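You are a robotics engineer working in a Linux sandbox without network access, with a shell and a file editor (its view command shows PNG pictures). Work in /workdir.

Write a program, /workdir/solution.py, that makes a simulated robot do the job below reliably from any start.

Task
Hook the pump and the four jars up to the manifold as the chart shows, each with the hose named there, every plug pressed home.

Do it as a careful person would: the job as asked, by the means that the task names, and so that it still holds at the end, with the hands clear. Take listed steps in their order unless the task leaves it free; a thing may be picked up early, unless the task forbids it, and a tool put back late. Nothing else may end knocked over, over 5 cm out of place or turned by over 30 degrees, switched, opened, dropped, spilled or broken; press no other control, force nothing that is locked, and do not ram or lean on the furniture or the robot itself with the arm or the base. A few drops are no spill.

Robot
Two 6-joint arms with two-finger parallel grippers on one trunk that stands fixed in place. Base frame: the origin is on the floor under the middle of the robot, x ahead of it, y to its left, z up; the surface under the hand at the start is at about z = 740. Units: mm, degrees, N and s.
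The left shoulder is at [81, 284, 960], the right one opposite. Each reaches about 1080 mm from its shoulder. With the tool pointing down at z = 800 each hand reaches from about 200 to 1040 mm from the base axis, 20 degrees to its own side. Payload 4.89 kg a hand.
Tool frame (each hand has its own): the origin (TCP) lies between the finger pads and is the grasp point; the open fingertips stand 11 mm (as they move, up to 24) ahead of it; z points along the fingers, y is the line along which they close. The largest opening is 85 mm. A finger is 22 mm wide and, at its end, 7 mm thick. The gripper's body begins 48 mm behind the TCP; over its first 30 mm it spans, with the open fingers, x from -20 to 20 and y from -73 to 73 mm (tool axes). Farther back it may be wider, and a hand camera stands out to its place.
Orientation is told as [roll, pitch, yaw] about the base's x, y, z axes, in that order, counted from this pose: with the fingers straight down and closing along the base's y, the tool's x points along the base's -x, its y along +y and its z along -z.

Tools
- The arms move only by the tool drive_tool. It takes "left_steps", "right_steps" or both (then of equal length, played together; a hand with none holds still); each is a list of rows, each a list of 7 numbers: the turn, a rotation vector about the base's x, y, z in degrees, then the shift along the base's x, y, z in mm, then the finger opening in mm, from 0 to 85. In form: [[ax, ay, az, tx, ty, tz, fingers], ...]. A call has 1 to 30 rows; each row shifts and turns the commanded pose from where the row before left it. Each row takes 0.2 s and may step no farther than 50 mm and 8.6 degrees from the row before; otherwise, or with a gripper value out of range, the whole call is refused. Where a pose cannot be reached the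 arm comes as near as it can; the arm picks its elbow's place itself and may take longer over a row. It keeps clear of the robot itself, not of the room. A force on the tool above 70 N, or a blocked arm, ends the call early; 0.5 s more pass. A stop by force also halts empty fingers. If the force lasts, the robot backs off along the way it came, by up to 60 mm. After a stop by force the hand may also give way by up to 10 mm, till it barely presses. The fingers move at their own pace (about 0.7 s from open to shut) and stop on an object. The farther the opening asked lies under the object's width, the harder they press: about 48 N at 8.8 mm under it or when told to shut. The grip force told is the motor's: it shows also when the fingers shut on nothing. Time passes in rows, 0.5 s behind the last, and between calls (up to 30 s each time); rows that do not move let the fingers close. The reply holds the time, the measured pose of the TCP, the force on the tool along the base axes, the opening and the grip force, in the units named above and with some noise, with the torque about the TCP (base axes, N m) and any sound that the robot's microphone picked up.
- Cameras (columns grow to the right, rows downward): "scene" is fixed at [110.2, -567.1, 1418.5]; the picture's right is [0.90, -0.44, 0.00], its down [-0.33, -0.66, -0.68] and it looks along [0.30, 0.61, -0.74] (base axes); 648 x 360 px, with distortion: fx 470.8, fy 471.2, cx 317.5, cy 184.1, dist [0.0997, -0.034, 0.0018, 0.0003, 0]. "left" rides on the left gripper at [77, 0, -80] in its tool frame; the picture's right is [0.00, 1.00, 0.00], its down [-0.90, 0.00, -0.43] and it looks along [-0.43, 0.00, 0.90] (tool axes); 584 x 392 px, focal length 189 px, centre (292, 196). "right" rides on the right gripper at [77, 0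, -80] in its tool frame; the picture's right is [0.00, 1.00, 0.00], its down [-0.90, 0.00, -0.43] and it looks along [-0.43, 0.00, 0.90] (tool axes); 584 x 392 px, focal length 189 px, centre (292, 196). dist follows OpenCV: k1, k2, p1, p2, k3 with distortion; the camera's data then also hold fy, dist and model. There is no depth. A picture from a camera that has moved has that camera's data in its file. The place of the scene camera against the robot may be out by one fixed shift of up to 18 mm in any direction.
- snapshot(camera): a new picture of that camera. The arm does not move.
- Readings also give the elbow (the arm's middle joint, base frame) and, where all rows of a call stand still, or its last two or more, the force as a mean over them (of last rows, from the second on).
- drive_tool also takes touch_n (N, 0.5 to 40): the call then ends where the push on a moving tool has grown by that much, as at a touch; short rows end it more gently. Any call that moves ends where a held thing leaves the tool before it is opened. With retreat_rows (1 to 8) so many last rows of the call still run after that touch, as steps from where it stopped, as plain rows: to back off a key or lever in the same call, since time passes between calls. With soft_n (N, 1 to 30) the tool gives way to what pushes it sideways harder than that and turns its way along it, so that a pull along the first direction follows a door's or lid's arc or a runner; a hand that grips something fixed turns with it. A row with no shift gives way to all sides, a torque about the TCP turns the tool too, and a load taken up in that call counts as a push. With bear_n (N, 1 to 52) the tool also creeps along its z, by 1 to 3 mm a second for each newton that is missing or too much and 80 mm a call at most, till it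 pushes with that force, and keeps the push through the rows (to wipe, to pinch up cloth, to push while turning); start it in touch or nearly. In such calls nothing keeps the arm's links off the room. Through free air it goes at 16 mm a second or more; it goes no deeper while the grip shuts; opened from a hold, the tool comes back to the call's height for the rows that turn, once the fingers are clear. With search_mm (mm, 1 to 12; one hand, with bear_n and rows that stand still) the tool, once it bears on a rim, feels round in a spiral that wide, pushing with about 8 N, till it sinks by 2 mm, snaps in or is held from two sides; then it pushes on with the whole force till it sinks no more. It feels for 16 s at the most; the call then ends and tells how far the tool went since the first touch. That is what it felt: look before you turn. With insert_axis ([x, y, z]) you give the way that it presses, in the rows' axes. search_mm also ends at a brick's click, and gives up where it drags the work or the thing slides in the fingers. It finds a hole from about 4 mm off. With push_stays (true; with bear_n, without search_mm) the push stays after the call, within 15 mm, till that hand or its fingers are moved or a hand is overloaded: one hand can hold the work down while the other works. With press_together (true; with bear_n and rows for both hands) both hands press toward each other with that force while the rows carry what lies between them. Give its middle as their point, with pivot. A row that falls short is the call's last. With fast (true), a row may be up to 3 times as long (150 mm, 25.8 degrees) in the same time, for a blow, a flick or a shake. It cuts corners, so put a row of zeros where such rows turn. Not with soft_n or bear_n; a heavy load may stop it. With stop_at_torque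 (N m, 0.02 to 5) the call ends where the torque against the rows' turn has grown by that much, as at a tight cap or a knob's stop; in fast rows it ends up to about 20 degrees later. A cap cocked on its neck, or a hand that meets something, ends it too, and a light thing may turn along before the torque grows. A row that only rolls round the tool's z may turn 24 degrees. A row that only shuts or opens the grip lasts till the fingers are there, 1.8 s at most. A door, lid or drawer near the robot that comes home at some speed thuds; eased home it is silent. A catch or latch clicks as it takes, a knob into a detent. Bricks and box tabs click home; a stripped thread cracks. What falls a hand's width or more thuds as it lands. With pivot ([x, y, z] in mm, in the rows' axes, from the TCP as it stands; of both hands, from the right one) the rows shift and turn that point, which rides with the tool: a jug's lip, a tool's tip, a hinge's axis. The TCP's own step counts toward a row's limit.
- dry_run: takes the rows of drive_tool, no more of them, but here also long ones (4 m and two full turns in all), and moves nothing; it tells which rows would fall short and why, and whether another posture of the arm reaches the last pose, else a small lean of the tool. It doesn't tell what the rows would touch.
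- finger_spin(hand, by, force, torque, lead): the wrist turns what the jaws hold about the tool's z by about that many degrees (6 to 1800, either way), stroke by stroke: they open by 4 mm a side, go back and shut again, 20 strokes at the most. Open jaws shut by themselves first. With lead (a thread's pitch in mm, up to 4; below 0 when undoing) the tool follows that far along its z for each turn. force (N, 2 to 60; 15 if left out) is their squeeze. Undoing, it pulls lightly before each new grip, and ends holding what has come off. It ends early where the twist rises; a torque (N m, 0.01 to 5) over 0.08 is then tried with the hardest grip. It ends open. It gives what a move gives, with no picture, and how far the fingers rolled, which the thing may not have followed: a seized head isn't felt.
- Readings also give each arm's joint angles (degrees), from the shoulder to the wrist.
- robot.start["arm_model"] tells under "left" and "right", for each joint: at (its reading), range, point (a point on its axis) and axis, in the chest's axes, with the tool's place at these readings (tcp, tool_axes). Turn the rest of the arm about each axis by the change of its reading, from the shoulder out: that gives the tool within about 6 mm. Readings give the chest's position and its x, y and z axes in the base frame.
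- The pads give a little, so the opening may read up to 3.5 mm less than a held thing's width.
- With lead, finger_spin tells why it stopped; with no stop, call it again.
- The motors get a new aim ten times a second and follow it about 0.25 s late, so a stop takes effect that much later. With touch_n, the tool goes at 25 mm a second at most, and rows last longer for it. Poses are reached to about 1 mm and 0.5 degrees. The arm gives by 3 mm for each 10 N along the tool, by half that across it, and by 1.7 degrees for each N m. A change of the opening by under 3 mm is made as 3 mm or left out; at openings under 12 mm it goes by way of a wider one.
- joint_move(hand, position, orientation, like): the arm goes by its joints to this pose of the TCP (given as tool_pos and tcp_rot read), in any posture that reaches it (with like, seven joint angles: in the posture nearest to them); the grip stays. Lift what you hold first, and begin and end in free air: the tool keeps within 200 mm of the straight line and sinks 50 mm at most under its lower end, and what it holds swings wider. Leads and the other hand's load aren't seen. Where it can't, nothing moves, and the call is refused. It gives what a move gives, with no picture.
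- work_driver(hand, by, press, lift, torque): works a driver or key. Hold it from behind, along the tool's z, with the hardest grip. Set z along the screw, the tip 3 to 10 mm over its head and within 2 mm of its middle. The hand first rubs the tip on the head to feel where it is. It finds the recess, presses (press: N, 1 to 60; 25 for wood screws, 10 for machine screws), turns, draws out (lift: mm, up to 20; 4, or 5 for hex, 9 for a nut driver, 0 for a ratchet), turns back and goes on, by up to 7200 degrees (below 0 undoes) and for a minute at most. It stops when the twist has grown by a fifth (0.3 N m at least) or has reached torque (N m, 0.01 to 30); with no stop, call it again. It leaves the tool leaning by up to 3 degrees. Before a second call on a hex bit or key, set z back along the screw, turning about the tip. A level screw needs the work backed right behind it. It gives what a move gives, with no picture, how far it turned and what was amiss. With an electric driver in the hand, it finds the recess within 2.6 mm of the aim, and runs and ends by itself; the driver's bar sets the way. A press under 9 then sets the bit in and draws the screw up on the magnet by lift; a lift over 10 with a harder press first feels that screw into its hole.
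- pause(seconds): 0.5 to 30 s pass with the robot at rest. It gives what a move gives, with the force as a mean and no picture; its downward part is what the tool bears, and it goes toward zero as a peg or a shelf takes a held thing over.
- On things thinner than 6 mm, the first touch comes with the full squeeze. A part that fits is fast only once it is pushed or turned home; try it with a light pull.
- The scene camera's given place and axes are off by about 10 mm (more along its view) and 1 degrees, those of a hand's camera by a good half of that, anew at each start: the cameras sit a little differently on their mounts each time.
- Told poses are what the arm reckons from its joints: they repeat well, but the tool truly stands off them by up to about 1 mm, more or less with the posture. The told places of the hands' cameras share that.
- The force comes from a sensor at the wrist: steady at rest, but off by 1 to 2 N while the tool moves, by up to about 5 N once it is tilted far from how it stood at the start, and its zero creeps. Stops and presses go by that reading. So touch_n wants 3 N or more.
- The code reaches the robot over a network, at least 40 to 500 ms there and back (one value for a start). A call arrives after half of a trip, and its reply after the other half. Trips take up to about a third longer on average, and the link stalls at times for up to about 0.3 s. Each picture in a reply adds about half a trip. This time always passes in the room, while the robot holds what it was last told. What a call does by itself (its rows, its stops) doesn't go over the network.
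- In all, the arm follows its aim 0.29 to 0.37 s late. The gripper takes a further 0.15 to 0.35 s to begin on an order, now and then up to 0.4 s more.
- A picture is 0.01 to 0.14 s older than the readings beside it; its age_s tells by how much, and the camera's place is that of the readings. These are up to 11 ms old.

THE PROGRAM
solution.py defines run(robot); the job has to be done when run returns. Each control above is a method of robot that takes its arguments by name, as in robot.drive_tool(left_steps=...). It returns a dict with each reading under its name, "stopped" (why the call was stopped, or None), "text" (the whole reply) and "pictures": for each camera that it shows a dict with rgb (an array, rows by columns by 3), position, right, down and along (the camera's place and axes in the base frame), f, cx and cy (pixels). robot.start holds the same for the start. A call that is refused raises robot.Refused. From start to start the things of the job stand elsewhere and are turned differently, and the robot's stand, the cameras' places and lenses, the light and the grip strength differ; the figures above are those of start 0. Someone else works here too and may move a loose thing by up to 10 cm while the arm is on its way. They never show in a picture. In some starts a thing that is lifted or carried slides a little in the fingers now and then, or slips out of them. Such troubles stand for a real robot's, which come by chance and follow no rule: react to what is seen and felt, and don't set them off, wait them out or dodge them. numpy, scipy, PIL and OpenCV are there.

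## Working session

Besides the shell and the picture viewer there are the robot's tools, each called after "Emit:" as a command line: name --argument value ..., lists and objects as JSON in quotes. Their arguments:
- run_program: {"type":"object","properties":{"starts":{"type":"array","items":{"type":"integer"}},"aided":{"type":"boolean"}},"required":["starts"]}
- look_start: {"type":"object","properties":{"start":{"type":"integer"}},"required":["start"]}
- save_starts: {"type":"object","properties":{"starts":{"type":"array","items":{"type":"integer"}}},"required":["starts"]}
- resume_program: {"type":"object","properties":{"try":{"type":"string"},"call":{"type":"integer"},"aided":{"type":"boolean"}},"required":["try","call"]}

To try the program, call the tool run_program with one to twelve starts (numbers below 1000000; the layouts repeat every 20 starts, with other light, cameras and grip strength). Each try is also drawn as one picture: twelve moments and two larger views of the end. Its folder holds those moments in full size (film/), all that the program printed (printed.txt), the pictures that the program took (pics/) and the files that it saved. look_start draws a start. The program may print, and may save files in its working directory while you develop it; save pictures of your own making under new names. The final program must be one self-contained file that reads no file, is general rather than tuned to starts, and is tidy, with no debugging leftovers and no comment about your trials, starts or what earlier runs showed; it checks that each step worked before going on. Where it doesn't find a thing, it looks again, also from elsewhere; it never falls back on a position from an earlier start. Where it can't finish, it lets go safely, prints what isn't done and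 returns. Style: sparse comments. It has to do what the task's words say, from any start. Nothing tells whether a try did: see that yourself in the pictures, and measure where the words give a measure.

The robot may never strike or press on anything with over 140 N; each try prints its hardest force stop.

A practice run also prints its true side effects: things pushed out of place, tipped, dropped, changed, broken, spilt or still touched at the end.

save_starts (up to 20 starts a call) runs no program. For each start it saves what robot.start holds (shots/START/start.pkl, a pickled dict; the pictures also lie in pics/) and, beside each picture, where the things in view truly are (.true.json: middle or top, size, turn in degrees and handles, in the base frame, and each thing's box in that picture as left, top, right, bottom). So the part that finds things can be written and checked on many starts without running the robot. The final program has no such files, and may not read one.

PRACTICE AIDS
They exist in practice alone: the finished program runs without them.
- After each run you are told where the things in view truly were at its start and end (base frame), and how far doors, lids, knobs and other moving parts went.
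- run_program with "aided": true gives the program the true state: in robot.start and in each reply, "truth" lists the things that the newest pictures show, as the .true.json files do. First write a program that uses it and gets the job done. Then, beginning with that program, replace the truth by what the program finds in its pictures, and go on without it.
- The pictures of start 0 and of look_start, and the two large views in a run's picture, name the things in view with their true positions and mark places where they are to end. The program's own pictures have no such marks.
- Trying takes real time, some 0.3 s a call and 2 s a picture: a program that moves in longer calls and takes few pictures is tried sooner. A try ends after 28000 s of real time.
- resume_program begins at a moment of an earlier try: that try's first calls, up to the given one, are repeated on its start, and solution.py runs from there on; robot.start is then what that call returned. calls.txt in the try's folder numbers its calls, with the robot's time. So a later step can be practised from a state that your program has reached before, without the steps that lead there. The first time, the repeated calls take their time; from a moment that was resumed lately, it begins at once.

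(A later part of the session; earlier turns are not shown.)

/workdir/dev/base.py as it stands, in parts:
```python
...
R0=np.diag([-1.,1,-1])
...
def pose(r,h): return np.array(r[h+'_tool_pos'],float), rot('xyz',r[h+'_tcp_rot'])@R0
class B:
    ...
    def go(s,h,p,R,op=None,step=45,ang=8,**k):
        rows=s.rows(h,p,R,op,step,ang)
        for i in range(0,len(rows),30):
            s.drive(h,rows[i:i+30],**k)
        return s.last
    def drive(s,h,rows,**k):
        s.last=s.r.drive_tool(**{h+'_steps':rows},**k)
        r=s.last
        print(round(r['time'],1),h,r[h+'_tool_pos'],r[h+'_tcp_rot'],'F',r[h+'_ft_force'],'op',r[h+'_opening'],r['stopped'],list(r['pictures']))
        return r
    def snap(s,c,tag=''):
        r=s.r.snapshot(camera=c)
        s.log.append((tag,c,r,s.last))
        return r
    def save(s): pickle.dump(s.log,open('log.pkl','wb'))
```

View /workdir/runs/002_start0/film.png

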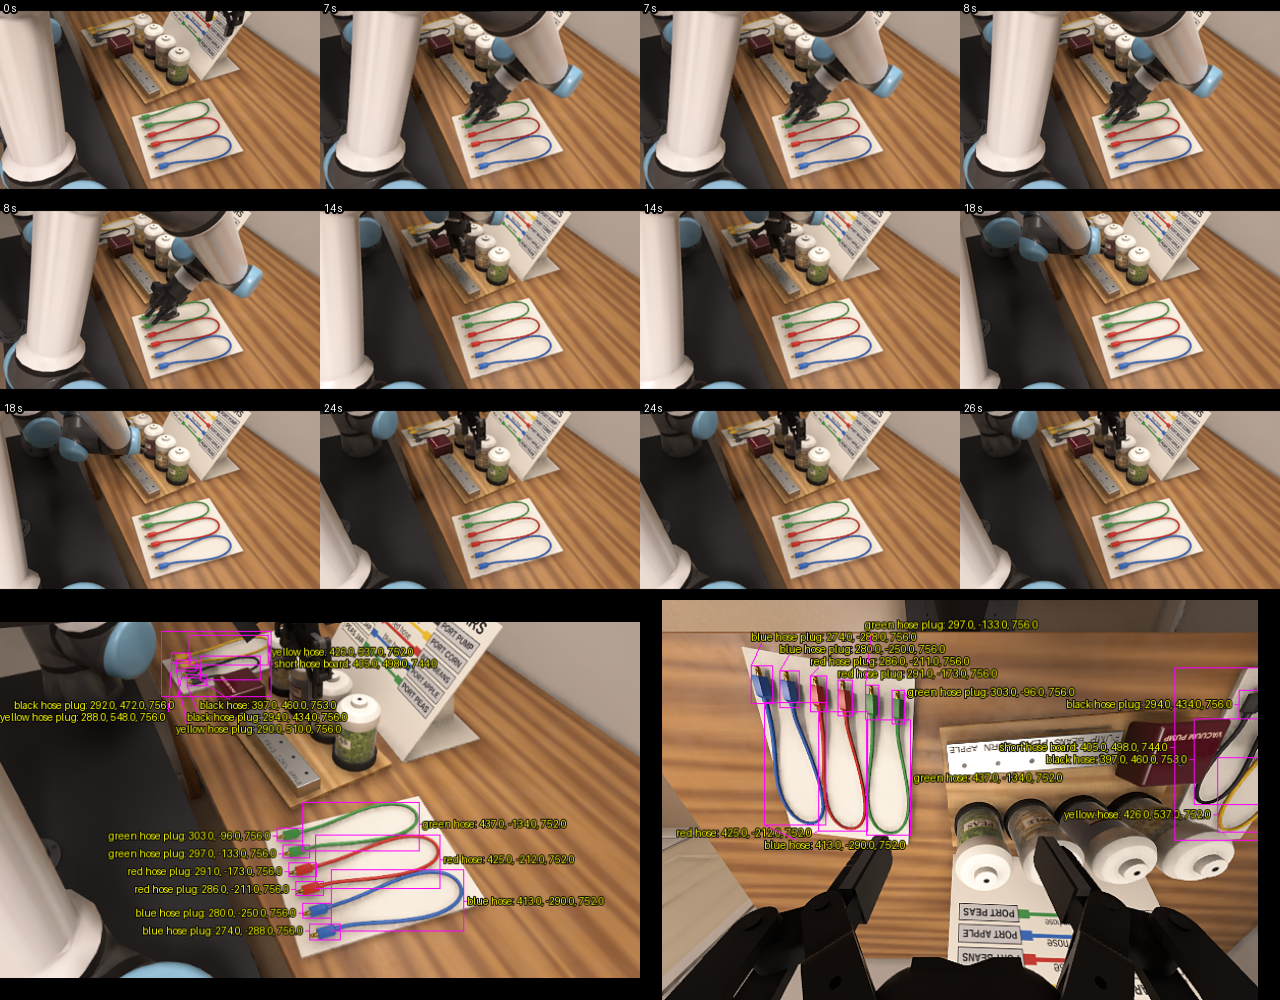

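```bash
cd /workdir; cat > dev/mont.py <<'EOF'
import sys,cv2,numpy as np
# usage: mont.py out cols scale files...
out,cols,sc=sys.argv[1],int(sys.argv[2]),float(sys.argv[3])
ims=[]
for f in sys.argv[4:]:
    a=cv2.imread(f); a=cv2.resize(a,None,fx=sc,fy=sc,interpolation=cv2.INTER_CUBIC if sc>1 else cv2.INTER_AREA)
    cv2.putText(a,f.split('/')[-1],(3,14),0,.5,(0,255,255),1); ims.append(a)
H=max(i.shape[0] for i in ims);W=max(i.shape[1] for i in ims)
ims=[np.pad(i,((0,H-i.shape[0]),(0,W-i.shape[1]),(0,0))) for i in ims]
while len(ims)%cols: ims.append(ims[0]*0)
cv2.imwrite(out,np.vstack([np.hstack(ims[i:i+cols]) for i in range(0,len(ims),cols)]))
EOF
p=runs/002_start0/pics; python3 dev/mont.py /tmp/a.png 2 1.3 $p/004_right.png $p/007_right.png $p/011_right.png $p/014_right.png $p/016_right.png $p/020_left.png $p/023_left.png $p/002_right.png
python3 -c "
import pickle
L=pickle.load(open('runs/002_start0/log.pkl','rb'))
S={}
for t,c,r,l in L:
    for x in r['truth']:
        if 'hose' not in x['name'] or 'board' in x['name']: S[x['name']]=x
for v in S.values(): print(v)
"
```

```text
{'name': 'long hose board', 'centre': [401.0, -209.0, 744.0], 'size': [240.0, 310.0, 8.0], 'yaw': -99.0, 'tilt': 0, 'foot_top_z': [740.0, 748.0]}
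{'name': 'corn jar with adapter', 'centre': [489.0, 321.0, 825.0], 'size': [84.0, 84.0, 142.0], 'yaw': -86.0, 'tilt': 0, 'foot_top_z': [754.0, 896.0]}
{'name': 'beans jar with adapter', 'centre': [497.0, 225.0, 825.0], 'size': [84.0, 84.0, 142.0], 'yaw': -86.0, 'tilt': 0, 'foot_top_z': [754.0, 896.0]}
{'name': 'peas jar with adapter', 'centre': [511.0, 33.0, 825.0], 'size': [84.0, 84.0, 142.0], 'yaw': -86.0, 'tilt': 0, 'foot_top_z': [754.0, 896.0]}
{'name': 'apple jar with adapter', 'centre': [504.0, 129.0, 825.0], 'size': [84.0, 84.0, 142.0], 'yaw': -86.0, 'tilt': 0, 'foot_top_z': [754.0, 896.0]}
{'name': 'jar vacuum station', 'centre': [439.0, 172.0, 776.0], 'size': [400.0, 240.0, 72.0], 'yaw': -86.0, 'tilt': 0, 'foot_top_z': [740.0, 812.0]}
{'name': 'short hose board', 'centre': [405.0, 498.0, 744.0], 'size': [160.0, 310.0, 8.0], 'yaw': -87.0, 'tilt': 0, 'foot_top_z': [740.0, 748.0]}
```

View /tmp/a.png

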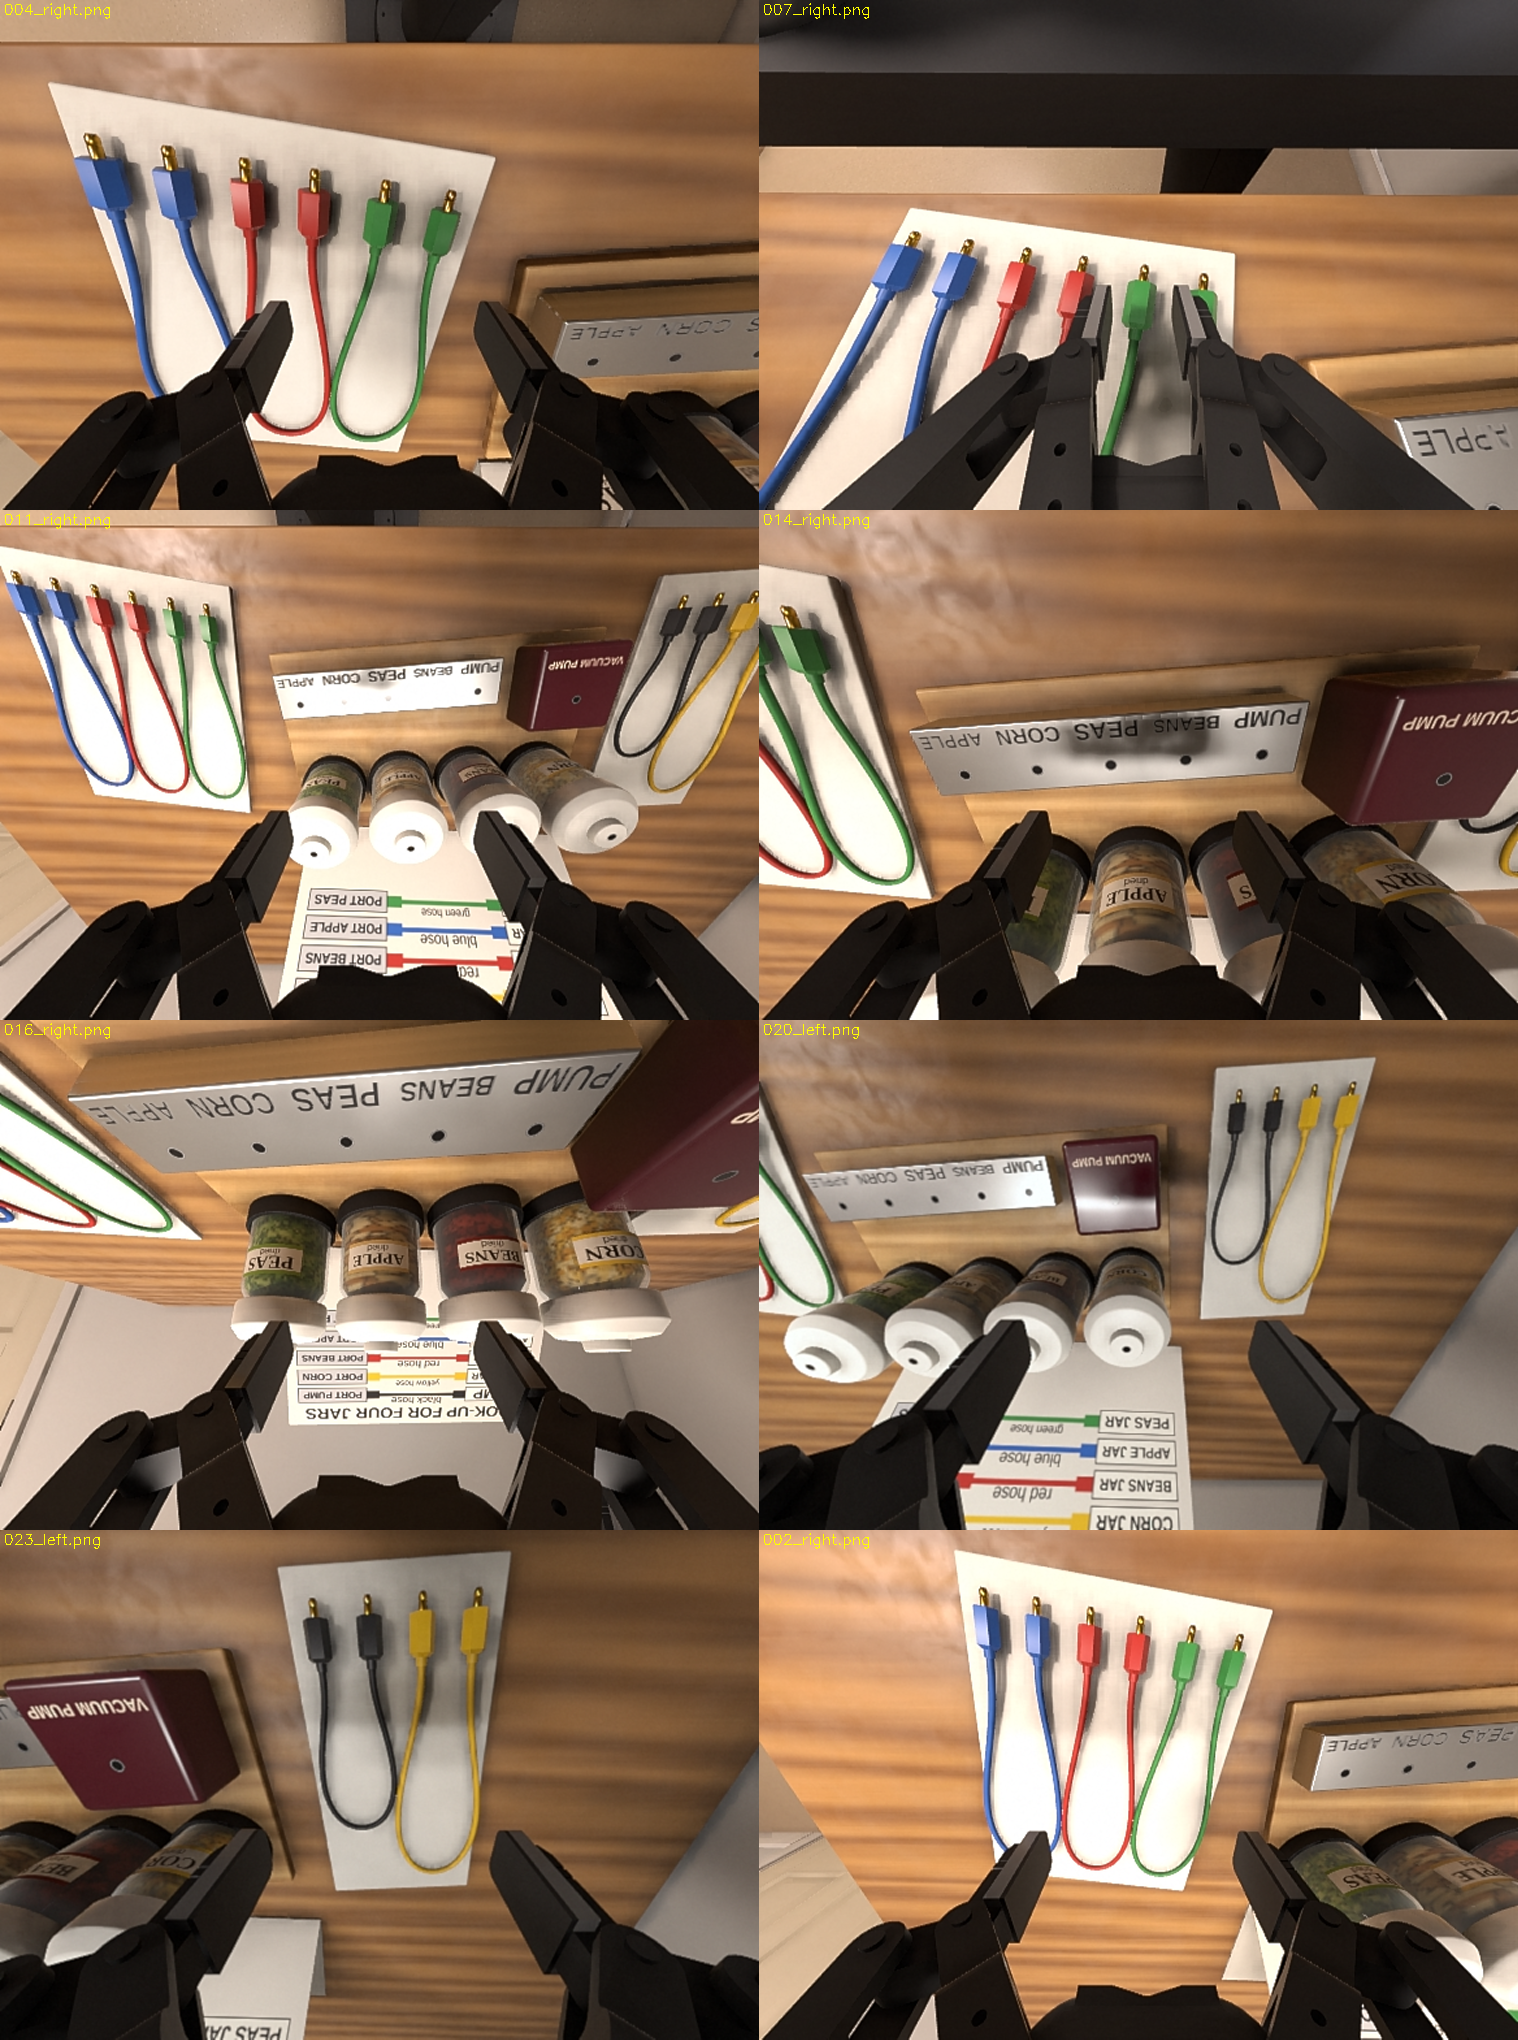

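```bash
cd /workdir; cat > dev/ba0.py <<'EOF'
import sys; sys.path.insert(0,'dev')
from base import *
from scipy.optimize import least_squares
L=pickle.load(open('runs/002_start0/log.pkl','rb'))
V=[(r['pictures'][c],l) for t,c,r,l in L if c=='right']
# order: 002,004,007,011,014,016
def m(x,y,cx,cy): return ((x-cx*759+.5)/1.3-.5,(y-cy*510+.5)/1.3-.5)
obs={ (0,'m4'):m(1345,1772,1,3),(0,'m3'):m(1408,1769,1,3),(0,'m2'):m(1471,1765,1,3),
 (1,'m4'):m(593,362,0,0),(1,'m3'):m(675,357,0,0),
 (3,'m4'):m(300,705,0,1),(3,'m0'):m(477,691,0,1),(3,'p'):m(576,699,0,1),(3,'j3'):m(313,854,0,1),(3,'j2'):m(410,848,0,1),(3,'j0'):m(612,836,0,1),
 (4,'m4'):m(964,775,1,1),(4,'m3'):m(1037,770,1,1),(4,'m2'):m(1110,765,1,1),(4,'m1'):m(1186,760,1,1),(4,'m0'):m(1262,754,1,1),(4,'p'):m(1443,779,1,1),
 (5,'m4'):m(176,1153,0,2),(5,'m3'):m(258,1147,0,2),(5,'m2'):m(346,1141,0,2),(5,'m1'):m(438,1135,0,2),(5,'m0'):m(534,1129,0,2),(5,'p'):m(725,1176,0,2)}
for k,(u,v) in list(obs.items()):
    g=V[k[0]][0]['rgb'].astype(float).mean(2); x,y=int(round(u)),int(round(v)); w=g[y-6:y+7,x-6:x+7]
    if k[1]!='p':
        d=np.clip((np.median(w)-w)/(np.median(w)-w.min())-.25,0,.5); Y,X=np.mgrid[-6:7,-6:7]
        obs[k]=(x+(d*X).sum()/d.sum(),y+(d*Y).sum()/d.sum())
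names=['m0','m1','m2','m3','m4','p']
fix={'j0':(489,321,896),'j2':(504,129,896),'j3':(511,33,896)}
def proj(pic,c,P):
    A=np.array([pic['right'],pic['down'],pic['along']]); q=A@(P-pic['position'])-c[:3]; q=Rot.from_rotvec(c[3:]).apply(q)
    return np.array([pic['cx']-.5+pic['f']*q[0]/q[2],pic['cy']-.5+pic['f']*q[1]/q[2]])
def res(x):
    P=dict(zip(names,x[6:].reshape(-1,3))); P.update({k:np.array(v,float) for k,v in fix.items()})
    return np.concatenate([proj(V[i][0],x[:6],P[n])-uv for (i,n),uv in obs.items()])
x=least_squares(res,np.r_[np.zeros(6),np.array([[390,200-48*i,790] for i in range(5)]+[[380,320,812]]).ravel()]).x
print(x[:3],np.degrees(x[3:6]),np.std(res(x))); P=x[6:].reshape(-1,3); print(P.round(1))
a=np.radians(-85.7); U=np.array([np.cos(a),np.sin(a)]); W=np.array([-U[1],U[0]])
for n,p in list(zip(names,P))+list(fix.items()): d=np.array(p[:2])-[439,172]; print(n,round(d@U,1),round(d@W,1),round(p[2],1))
a=V[2][0]['rgb'][170:290,150:400,::-1]; b=V[1][0]['rgb'][90:210,130:380,::-1]
cv2.imwrite('/tmp/a.png',cv2.resize(np.vstack([a,b]),None,fx=5,fy=5,interpolation=cv2.INTER_CUBIC))
def back(pic,c,u,v,z):
    A=np.array([pic['right'],pic['down'],pic['along']]); d=A.T@Rot.from_rotvec(c[3:]).inv().apply([(u-pic['cx']+.5)/pic['f'],(v-pic['cy']+.5)/pic['f'],1]); o=pic['position']+A.T@c[:3]
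    return o+d*(z-o[2])/d[2]
# ortho view at plug height
pic=V[1][0]; xs,ys=np.meshgrid(np.arange(265,345,.125),np.arange(-80,-230,-.125),indexing='ij')
A=np.array([pic['right'],pic['down'],pic['along']]); q=(np.stack([xs,ys,xs*0+756],-1)-pic['position'])@A.T-x[:3]; q=Rot.from_rotvec(x[3:6]).apply(q.reshape(-1,3)).reshape(q.shape)
o=cv2.remap(pic['rgb'][...,::-1].copy(),(pic['cx']-.5+189*q[...,0]/q[...,2]).astype('f4'),(pic['cy']-.5+189*q[...,1]/q[...,2]).astype('f4'),cv2.INTER_CUBIC)
for p in [(303,-96),(297,-133),(291,-173),(286,-211)]: cv2.circle(o,(int((-80-p[1])*8),int((p[0]-265)*8)),4,(255,255,255),-1)
for i in range(0,80,10): cv2.line(o,(0,i*8),(1200,i*8),(0,0,0),1)
cv2.imwrite('/tmp/b.png',o)
EOF
python3 dev/ba0.py
```

```text
[-2.31276887  0.54166158  4.69166118] [ 0.35623285 -0.0592468   0.09779263] 0.10647244649688539
[[372.  212.3 784. ]
 [374.7 160.2 785.3]
 [379.9 108.6 783.9]
 [383.8  56.8 784. ]
 [387.7   4.9 784.1]
 [375.7 307.6 812.2]]
m0 -45.2 -63.8 784.0
m1 7.0 -65.0 785.3
m2 58.8 -63.7 783.9
m3 110.7 -63.7 784.0
m4 162.7 -63.7 784.1
p -140.0 -52.9 812.2
j0 -144.8 61.0 896
j2 47.8 61.6 896
j3 144.0 61.4 896
```

View /tmp/b.png

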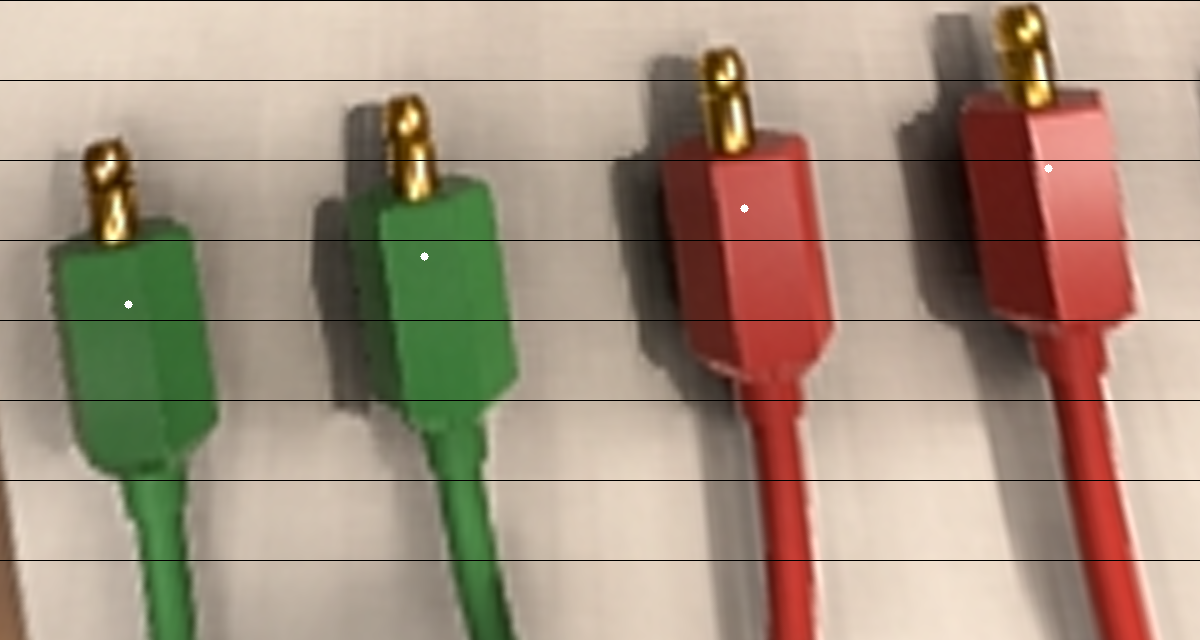

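```bash
cd /workdir; cat > dev/e2.py <<'EOF'
K=np.array([0,0,1.])
def nrm(v): v=np.array(v,float); return v/np.linalg.norm(v)
def frames(a):
    a=np.radians(a); s,c=np.sin(a),np.cos(a)
    d=np.array([c,0,s]); n=np.array([s,0,-c])
    C1=np.array([-11,0,23.7])
    front=C1+d*(2.5+22*c)+n*6.5
    return d,n,front
def toolR(a,d,n):
    dt,nt,_=frames(a)
    return np.array([d,n,np.cross(d,n)]).T@np.array([dt,nt,np.cross(dt,nt)])
def pick(b,h,c,d,a):
    d=nrm(d); R=toolR(a,d,K); p=np.array(c)+6*d-R@frames(a)[2]
    b.go(h,p+[0,0,100],R,op=34); b.go(h,p+[0,0,12],R); b.snap(h)
    b.go(h,p,R,touch_n=6); b.snap(h)
    r=b.drive(h,[[0,0,0,0,0,0,0]]); b.op[h]=0; print(r[h+'_grasp_force']); b.snap(h)
    b.go(h,p+[0,0,60],R); b.snap(h); b.snap('scene')
def insert(b,h,hole,az,a,H):
    n=np.array([np.cos(np.radians(az)),np.sin(np.radians(az)),0]); R=toolR(a,-K,-n)
    p=np.array(hole)-R@frames(a)[2]
    q,Rc=pose(b.last,h)
    b.go(h,[q[0],q[1],H],Rc,step=25); b.snap('scene')
    b.go(h,[p[0],p[1],H],R,step=25,ang=5); b.snap('scene'); b.snap(h)
    b.go(h,p+[0,0,19],R,step=25); b.snap(h); b.snap('scene')
    r=b.go(h,p+[0,0,0],R,touch_n=5); b.snap(h); print('depth',pose(r,h)[0]-p)
    r=b.drive(h,[[0,0,0,0,0,0,0]]*3,bear_n=35,search_mm=4,insert_axis=[0,0,-1]); print(r['text'],'depth',pose(r,h)[0]-p); b.snap(h)
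    b.op[h]=34; b.drive(h,[[0,0,0,0,0,0,34]]); b.snap(h)
    q,Rc=pose(b.last,h)
    b.go(h,q-40*Rc[:,2],Rc); b.snap(h)
    b.go(h,q-100*Rc[:,2]+[0,0,60],Rc); b.snap(h); b.snap('scene')
def run(robot):
    b=B(robot); a=50
    pick(b,'right',[303,-96,756],[-np.cos(np.radians(9)),np.sin(np.radians(9)),0],a)
    insert(b,'right',[379.9,108.6,784],4+20,a,900)
    b.go('right',[380,-100,1000],R0); r=b.snap('right'); b.snap('scene')
    b.save()
EOF
cat dev/base.py dev/e2.py > solution.py
```

```text
(no output)
```

Emit:
run_program --starts '[0]' --aided true

```text
start 0: the program ran to its end; ended at 52 s after 32 calls; force stops 0; side effects: none; picture: runs/003_start0/film.png
truly, at the start (base frame, mm): black hose middle [397.0, 460.0, 753.0]; black hose plug middle [292.0, 472.0, 756.0], turned 40.0 degrees; black hose plug middle [294.0, 434.0, 756.0], turned -34.0 degrees; yellow hose middle [426.0, 537.0, 752.0]; yellow hose plug middle [288.0, 548.0, 756.0], turned 17.0 degrees; yellow hose plug middle [290.0, 510.0, 756.0], turned -10.0 degrees; red hose middle [425.0, -212.0, 752.0]; red hose plug middle [291.0, -173.0, 756.0], turned 1.0 degrees; red hose plug middle [286.0, -211.0, 756.0], turned -18.0 degrees; blue hose middle [413.0, -290.0, 752.0]; blue hose plug middle [280.0, -250.0, 756.0], turned 2.0 degrees; blue hose plug middle [274.0, -288.0, 756.0], turned -22.0 degrees; green hose middle [437.0, -134.0, 752.0]; green hose plug middle [303.0, -96.0, 756.0], turned 5.0 degrees; green hose plug middle [297.0, -133.0, 756.0], turned -19.0 degrees; corn jar with adapter middle [489.0, 321.0, 825.0], turned -86.0 degrees
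truly, at the end (base frame, mm): black hose middle [397.0, 460.0, 753.0]; black hose plug middle [292.0, 472.0, 756.0], turned 40.0 degrees; black hose plug middle [294.0, 434.0, 756.0], turned -34.0 degrees; yellow hose middle [426.0, 537.0, 752.0]; red hose middle [425.0, -212.0, 752.0]; red hose plug middle [291.0, -173.0, 756.0], turned 3.0 degrees; red hose plug middle [286.0, -211.0, 756.0], turned -13.0 degrees; blue hose middle [413.0, -290.0, 752.0]; blue hose plug middle [280.0, -250.0, 756.0], turned 4.0 degrees; blue hose plug middle [274.0, -288.0, 756.0], turned -16.0 degrees; green hose middle [422.0, -8.0, 809.0]; green hose plug middle [378.0, 108.0, 800.0], turned -175.0 degrees; green hose plug middle [296.0, -139.0, 756.0], turned -49.0 degrees; corn jar with adapter middle [489.0, 321.0, 825.0], turned -86.0 degrees; beans jar with adapter middle [497.0, 225.0, 825.0], turned -86.0 degrees; peas jar with adapter middle [511.0, 33.0, 825.0], turned -86.0 degrees
2.3 right [324.4, -99.4, 873.5] [0.0, 49.7, -9.0] F [-1.6, -2.7, 2.1] op 33.6 None []
3.6 right [324.5, -99.7, 784.3] [0.0, 50.5, -8.9] F [-1.8, -3.3, 2.4] op 33.6 None []
5.6 right [324.4, -99.5, 773.5] [-0.2, 49.8, -9.1] F [-1.9, -2.7, 2.3] op 33.6 None []
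7.8 right [324.4, -99.5, 773.6] [-0.2, 49.8, -9.1] F [-2.2, -2.9, 2.8] op 18.5 None []
47.9
9.7 right [324.0, -98.9, 833.9] [0.1, 50.0, -9.0] F [-2.1, -3.0, 2.1] op 18.5 None []
12.4 right [324.6, -99.0, 899.3] [0.1, 50.0, -8.9] F [-2.1, -2.8, 1.5] op 18.5 None []
17.6 right [364.4, 102.2, 899.3] [0.0, -39.9, 23.9] F [-0.1, -0.2, -0.9] op 18.5 None []
20.3 right [364.4, 102.0, 830.3] [0.4, -40.1, 24.1] F [-0.4, 0.0, 0.0] op 18.5 None []
22.9 right [364.0, 101.5, 822.0] [-0.1, -40.1, 24.1] F [0.7, 0.8, -2.5] op 18.5 stopped in row 1 (right hand): the force on the tool changed by as much as was asked; the commanded pose now lies on the row's line, as far along as the tool got []
depth [-0.22305272 -0.12017337 10.27408299]
40.9 right [360.9, 100.5, 820.1] [1.0, -42.2, 21.9] F [-2.2, 2.4, 6.7] op 17.6 None []
time: 40.9
left_tool_pos: [519.9, 355.0, 1005.7]
left_tcp_rot: [0.0, 0.0, 0.0]
left_ft_force: [-0.5, -0.1, 0.0]
left_mean force: [-0.5, 0.0, -0.03]
left_moment: [0.02, -0.08, 0.0]
left_opening: 85.3
left_grasp_force: 0.1
left_joint angles: [-8.8, -3.0, 0.0, 113.4, 110.4, 90.0, -8.8]
left_elbow: [39.0, 410.0, 1384.2]
right_tool_pos: [360.9, 100.5, 820.1]
right_tcp_rot: [1.0, -42.2, 21.9]
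right_ft_force: [-2.2, 2.4, 6.7]
right_mean force: [0.32, -0.28, 7.14]
right_moment: [0.13, -0.07, 0.08]
right_opening: 17.6
right_grasp_force: 47.8
right_joint angles: [55.4, 35.5, 0.0, 124.3, 197.4, 110.8, 25.9]
right_elbow: [194.0, -212.9, 1305.9]
right joints allow a turn about the tool's z of: [140.0, -200.0]
the right tool went since the first touch: [-2.9, -1.0, -2.5]
chest position: [0.1, -0.0, 959.9]
chest axes: [[1.0, 0.0, 0.0001], [0.0, 1.0, 0.0], [-0.0001, 0.0, 1.0]] depth [-3.32305272 -1.12017337  8.37408299]
43.7 right [361.0, 100.5, 820.1] [1.0, -42.1, 21.9] F [0.2, 0.3, -0.3] op 34.0 None []
45.3 right [336.4, 88.5, 845.8] [0.6, -41.8, 21.7] F [0.3, 0.1, -0.4] op 34.0 None []
47.5 right [299.6, 73.8, 954.7] [1.0, -42.0, 21.9] F [0.3, 0.5, -0.3] op 34.0 None []
50.9 right [380.0, -100.6, 1000.1] [0.6, -0.1, -0.2] F [-0.6, 0.9, 0.0] op 34.0 None []
```

```bash
cd /workdir; p=runs/003_start0/pics; ls $p/*.png | xargs -n1 basename | tr '\n' ' '; python3 dev/mont.py /tmp/a.png 3 0.85 $(ls $p/*_right.png | tail -n +2); python3 dev/mont.py /tmp/b.png 2 1 $(ls $p/*_scene.png | tail -n +2)
```

```text
000_left.png 000_right.png 000_scene.png 003_right.png 006_right.png 008_right.png 010_right.png 011_scene.png 013_scene.png 015_scene.png 016_right.png 018_right.png 019_scene.png 021_right.png 024_right.png 026_right.png 028_right.png 031_right.png 032_scene.png 034_right.png 035_scene.png 
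```

View /tmp/a.png

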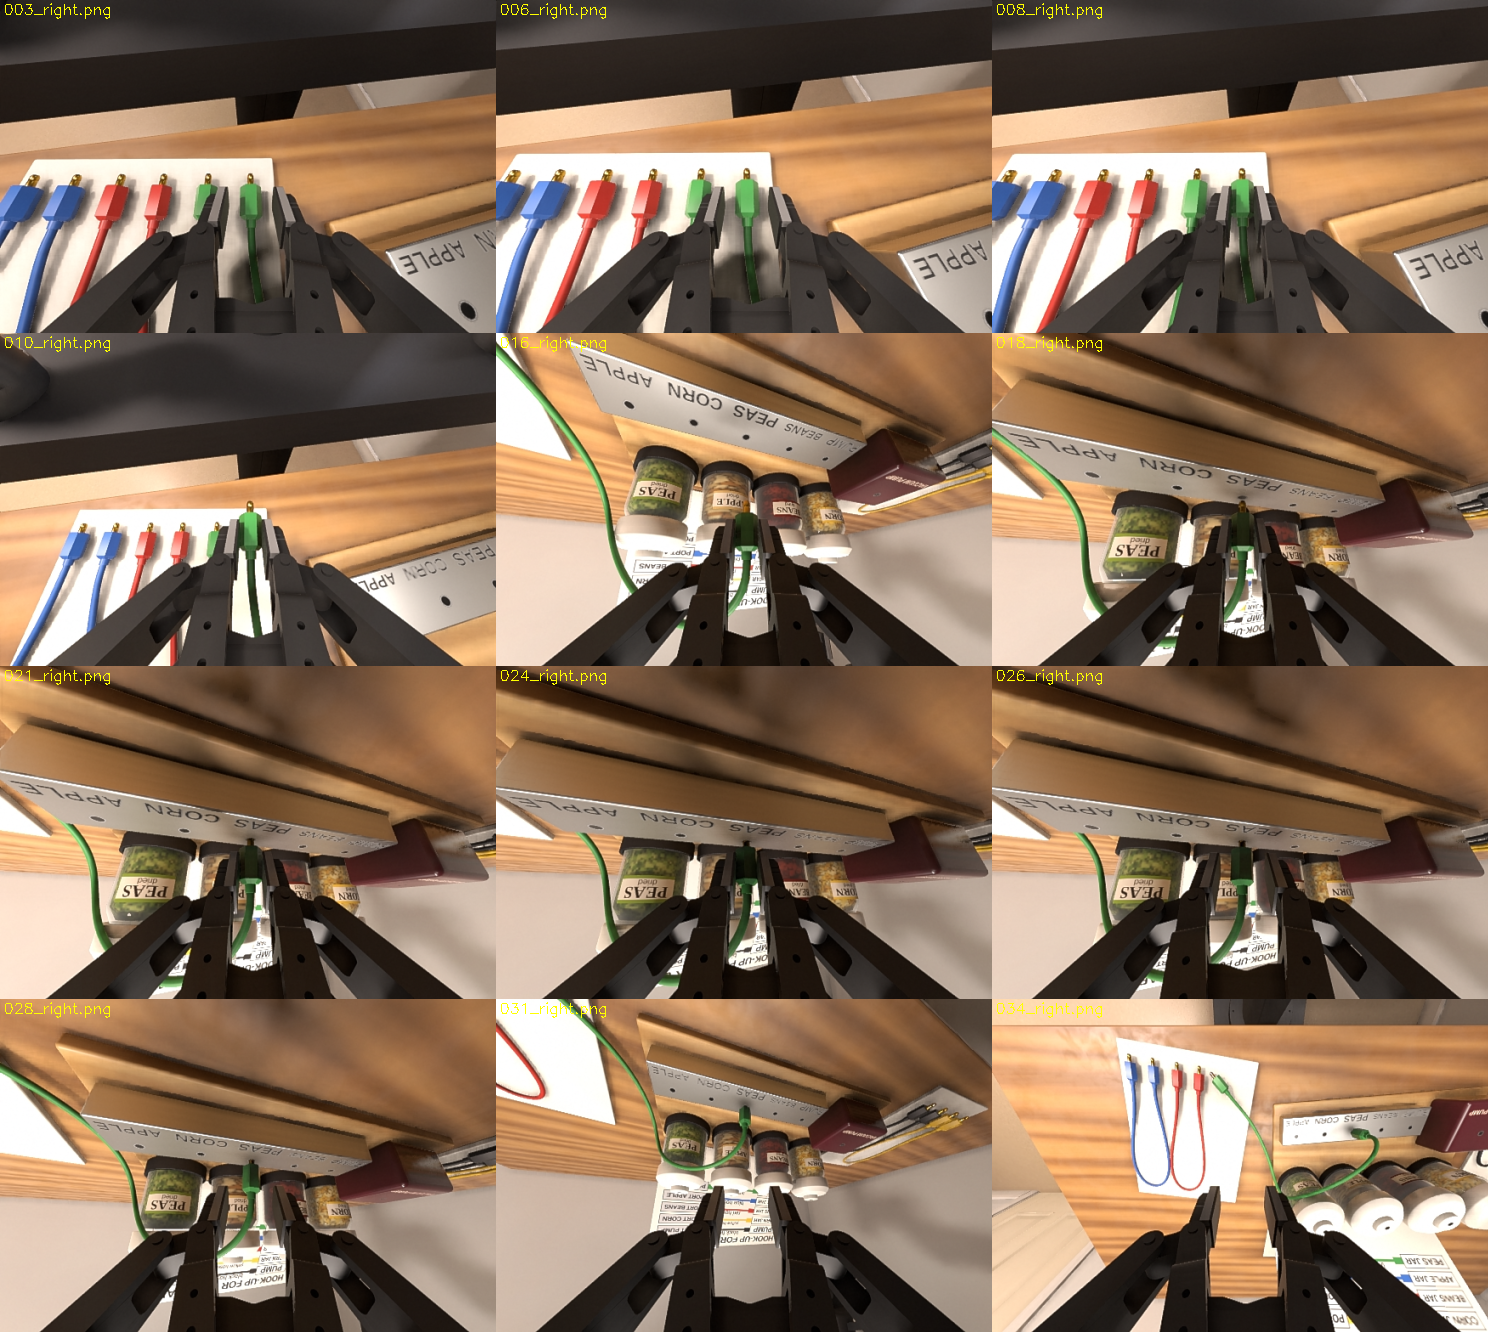

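View /tmp/b.png

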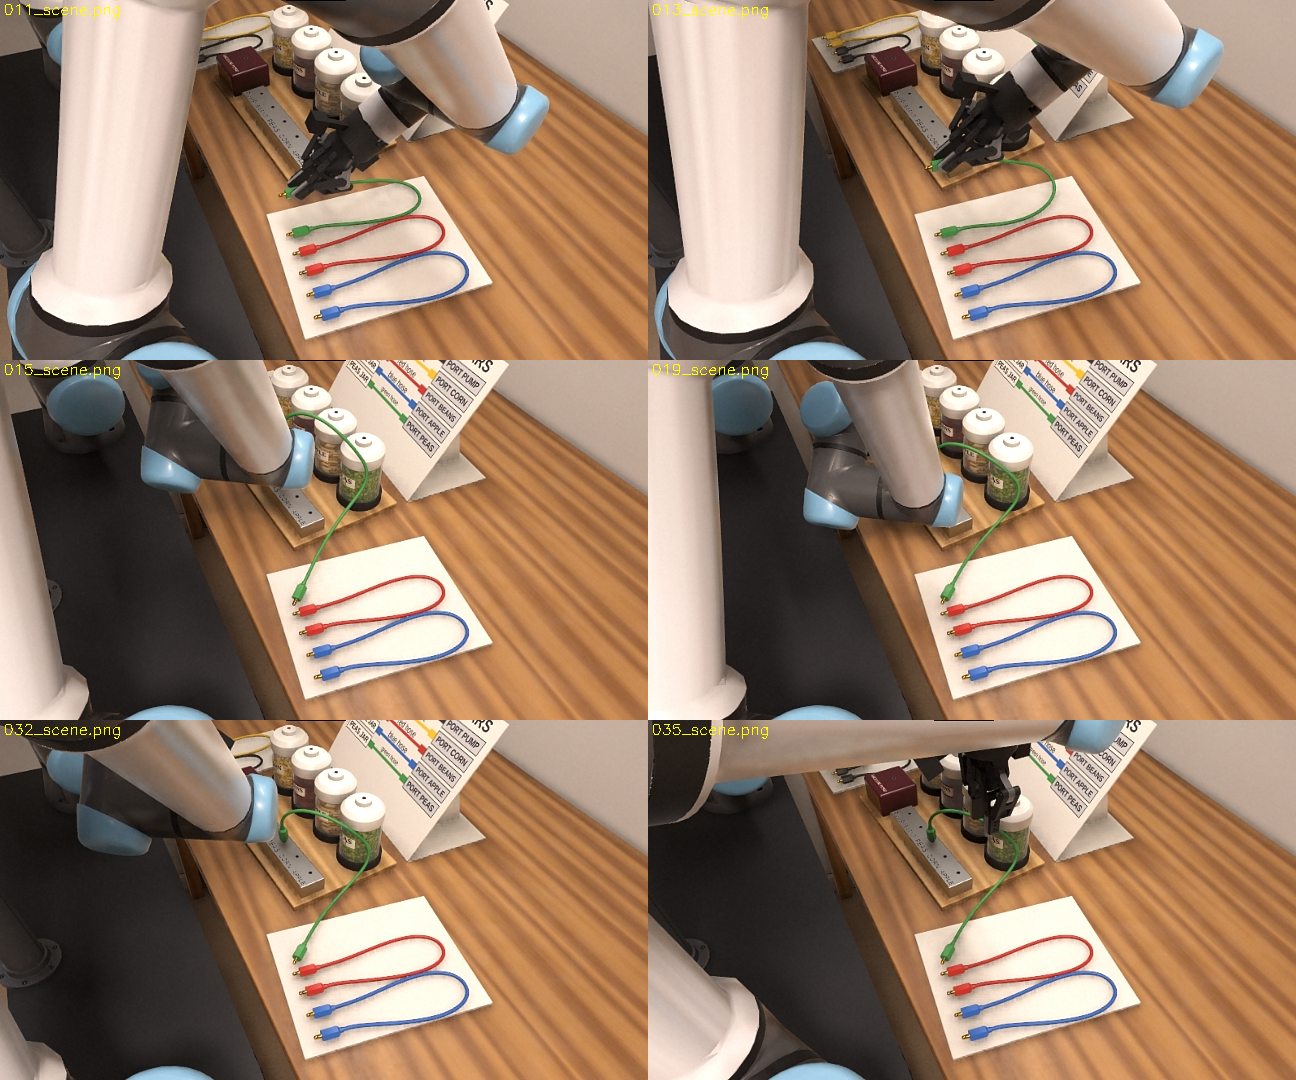

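```bash
cd /workdir; grep -n . runs/003_start0/calls.txt | sed -n 14,22p; cat > dev/e3.py <<'EOF'
exec(open('/dev/null').read()) if 0 else None
def run(robot):
    b=B(robot); h='right'; b.op[h]=0
    for i in range(22):
        r=b.drive(h,[[0,0,0,0,0,-1.,0]]+[[0,0,0,0,0,0,0]]*2)
        print('   ',r[h+'_mean force'],r[h+'_moment'],[ (k,r[k]) for k in r if 'sound' in k or 'hear' in k])
        if r[h+'_mean force'][2]>50: break
    print(r['text'])
    r=b.snap(h); print([x for x in r['truth'] if x['name']=='green hose plug'])
    for i in range(8):
        r=b.drive(h,[[0,0,0,0,0,2.,0]]+[[0,0,0,0,0,0,0]]*2)
        if r[h+'_mean force'][2]<-4: break
    r=b.snap(h); print([x for x in r['truth'] if x['name']=='green hose plug'])
    b.op[h]=34; b.drive(h,[[0,0,0,0,0,0,34]]); b.snap(h)
    q,Rc=pose(b.last,h)
    b.go(h,q-40*Rc[:,2]+[0,0,10],Rc); b.snap(h)
EOF
cat dev/base.py dev/e3.py > solution.py
```

```text
14:14 18.0 s snapshot
15:15 18.5 s snapshot
16:16 20.3 s drive_tool
17:17 20.6 s snapshot
18:18 21.1 s snapshot
19:19 22.9 s drive_tool
20:20 23.2 s snapshot
21:21 40.9 s drive_tool
22:22 41.3 s snapshot
```

Emit:
resume_program --try "runs/003_start0" --call 19 --aided true

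```text
start 0: the program ran to its end; ended at 74 s after 35 calls; force stops 0; side effects: none; picture: runs/004_start0/film.png
truly, at the start (base frame, mm): black hose middle [397.0, 460.0, 753.0]; black hose plug middle [292.0, 472.0, 756.0], turned 40.0 degrees; black hose plug middle [294.0, 434.0, 756.0], turned -34.0 degrees; yellow hose middle [426.0, 537.0, 752.0]; yellow hose plug middle [288.0, 548.0, 756.0], turned 17.0 degrees; yellow hose plug middle [290.0, 510.0, 756.0], turned -10.0 degrees; red hose middle [425.0, -212.0, 752.0]; red hose plug middle [291.0, -173.0, 756.0], turned 1.0 degrees; red hose plug middle [286.0, -211.0, 756.0], turned -18.0 degrees; blue hose middle [413.0, -290.0, 752.0]; blue hose plug middle [280.0, -250.0, 756.0], turned 2.0 degrees; blue hose plug middle [274.0, -288.0, 756.0], turned -22.0 degrees; green hose middle [437.0, -134.0, 752.0]; green hose plug middle [303.0, -96.0, 756.0], turned 5.0 degrees; green hose plug middle [297.0, -133.0, 756.0], turned -19.0 degrees; corn jar with adapter middle [489.0, 321.0, 825.0], turned -86.0 degrees
truly, at the end (base frame, mm): black hose middle [397.0, 460.0, 753.0]; black hose plug middle [292.0, 472.0, 756.0], turned 40.0 degrees; black hose plug middle [294.0, 434.0, 756.0], turned -34.0 degrees; yellow hose middle [426.0, 537.0, 752.0]; yellow hose plug middle [288.0, 548.0, 756.0], turned 17.0 degrees; yellow hose plug middle [290.0, 510.0, 756.0], turned -10.0 degrees; red hose middle [425.0, -212.0, 752.0]; red hose plug middle [291.0, -173.0, 756.0], turned 7.0 degrees; red hose plug middle [286.0, -211.0, 756.0], turned -11.0 degrees; blue hose middle [413.0, -290.0, 752.0]; blue hose plug middle [280.0, -250.0, 756.0], turned 8.0 degrees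; blue hose plug middle [274.0, -288.0, 756.0], turned -14.0 degrees; green hose middle [423.0, -6.0, 806.0]; green hose plug middle [380.0, 109.0, 792.0], turned -159.0 degrees; green hose plug middle [296.0, -139.0, 756.0], turned -49.0 degrees; jar vacuum station middle [439.0, 172.0, 776.0], turned -86.0 degrees
] []
56.2 right [363.7, 101.4, 813.3] [0.1, -41.5, 23.8] F [-1.1, -2.5, 24.6] op 18.5 None []
    [-1.82, -2.27, 25.63] [0.02, -0.33, -0.03] [('heard', 'snap')]
57.7 right [363.7, 101.5, 813.3] [0.1, -41.6, 23.8] F [-1.4, -2.9, 26.5] op 18.5 None []
    [-1.32, -2.94, 26.31] [0.0, -0.29, -0.03] []
time: 57.7
left_tool_pos: [519.6, 354.8, 1005.9]
left_tcp_rot: [0.0, 0.0, 0.0]
left_ft_force: [-0.3, 0.0, -0.2]
left_mean force: [-0.54, -0.11, -0.05]
left_moment: [0.01, -0.06, 0.0]
left_opening: 85.3
left_grasp_force: 0.0
left_joint angles: [-8.8, -3.0, 0.0, 113.4, 110.4, 90.0, -8.8]
left_elbow: [39.0, 410.0, 1384.2]
right_tool_pos: [363.7, 101.5, 813.3]
right_tcp_rot: [0.1, -41.6, 23.8]
right_ft_force: [-1.4, -2.9, 26.5]
right_mean force: [-1.32, -2.94, 26.31]
right_moment: [0.0, -0.29, -0.03]
right_opening: 18.5
right_grasp_force: 47.6
right_joint angles: [54.9, 36.3, 0.0, 123.9, 197.3, 110.0, 24.3]
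right_elbow: [199.0, -210.0, 1303.1]
right joints allow a turn about the tool's z of: [150.0, -200.0]
chest position: [-0.1, -0.1, 959.9]
chest axes: [[1.0, 0.0, 0.0004], [0.0, 1.0, 0.0002], [-0.0004, -0.0002, 1.0]]
[{'name': 'green hose plug', 'centre': [380.0, 109.0, 792.0], 'size': [16.0, 18.0, 40.0], 'yaw': -160.0, 'tilt': 2, 'foot_top_z': [772.0, 813.0]}, {'name': 'green hose plug', 'centre': [296.0, -139.0, 756.0], 'size': [16.0, 18.0, 40.0], 'yaw': -49.0, 'tilt': 90, 'foot_top_z': [744.0, 768.0]}]
59.8 right [363.8, 101.6, 813.3] [0.1, -41.5, 23.8] F [-0.5, -2.4, 22.3] op 18.5 None []
61.4 right [363.9, 101.6, 813.3] [0.1, -41.2, 23.8] F [-0.2, -1.8, 17.9] op 18.5 None []
63.0 right [364.0, 101.7, 813.4] [0.0, -41.0, 23.9] F [0.0, -1.0, 13.7] op 18.5 None []
64.5 right [364.2, 101.7, 813.4] [0.0, -40.8, 23.9] F [0.4, -0.6, 9.4] op 18.5 None []
66.1 right [364.1, 101.9, 813.7] [0.0, -40.6, 24.0] F [0.6, 0.0, 4.8] op 18.5 None []
67.7 right [364.2, 102.0, 813.8] [-0.1, -40.3, 24.0] F [0.4, 0.6, 0.3] op 18.5 None []
69.2 right [364.4, 102.0, 813.9] [0.0, -40.0, 24.0] F [0.9, 3.2, -6.6] op 18.5 None []
[{'name': 'green hose plug', 'centre': [380.0, 109.0, 792.0], 'size': [16.0, 18.0, 40.0], 'yaw': -159.0, 'tilt': 0, 'foot_top_z': [772.0, 812.0]}, {'name': 'green hose plug', 'centre': [296.0, -139.0, 756.0], 'size': [16.0, 18.0, 40.0], 'yaw': -49.0, 'tilt': 90, 'foot_top_z': [744.0, 768.0]}]
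72.0 right [364.5, 101.9, 813.9] [0.1, -39.9, 24.0] F [0.6, 0.5, -0.3] op 33.6 None []
73.8 right [341.0, 90.9, 855.9] [0.2, -40.0, 24.0] F [0.3, 0.5, -0.8] op 33.6 None []
```

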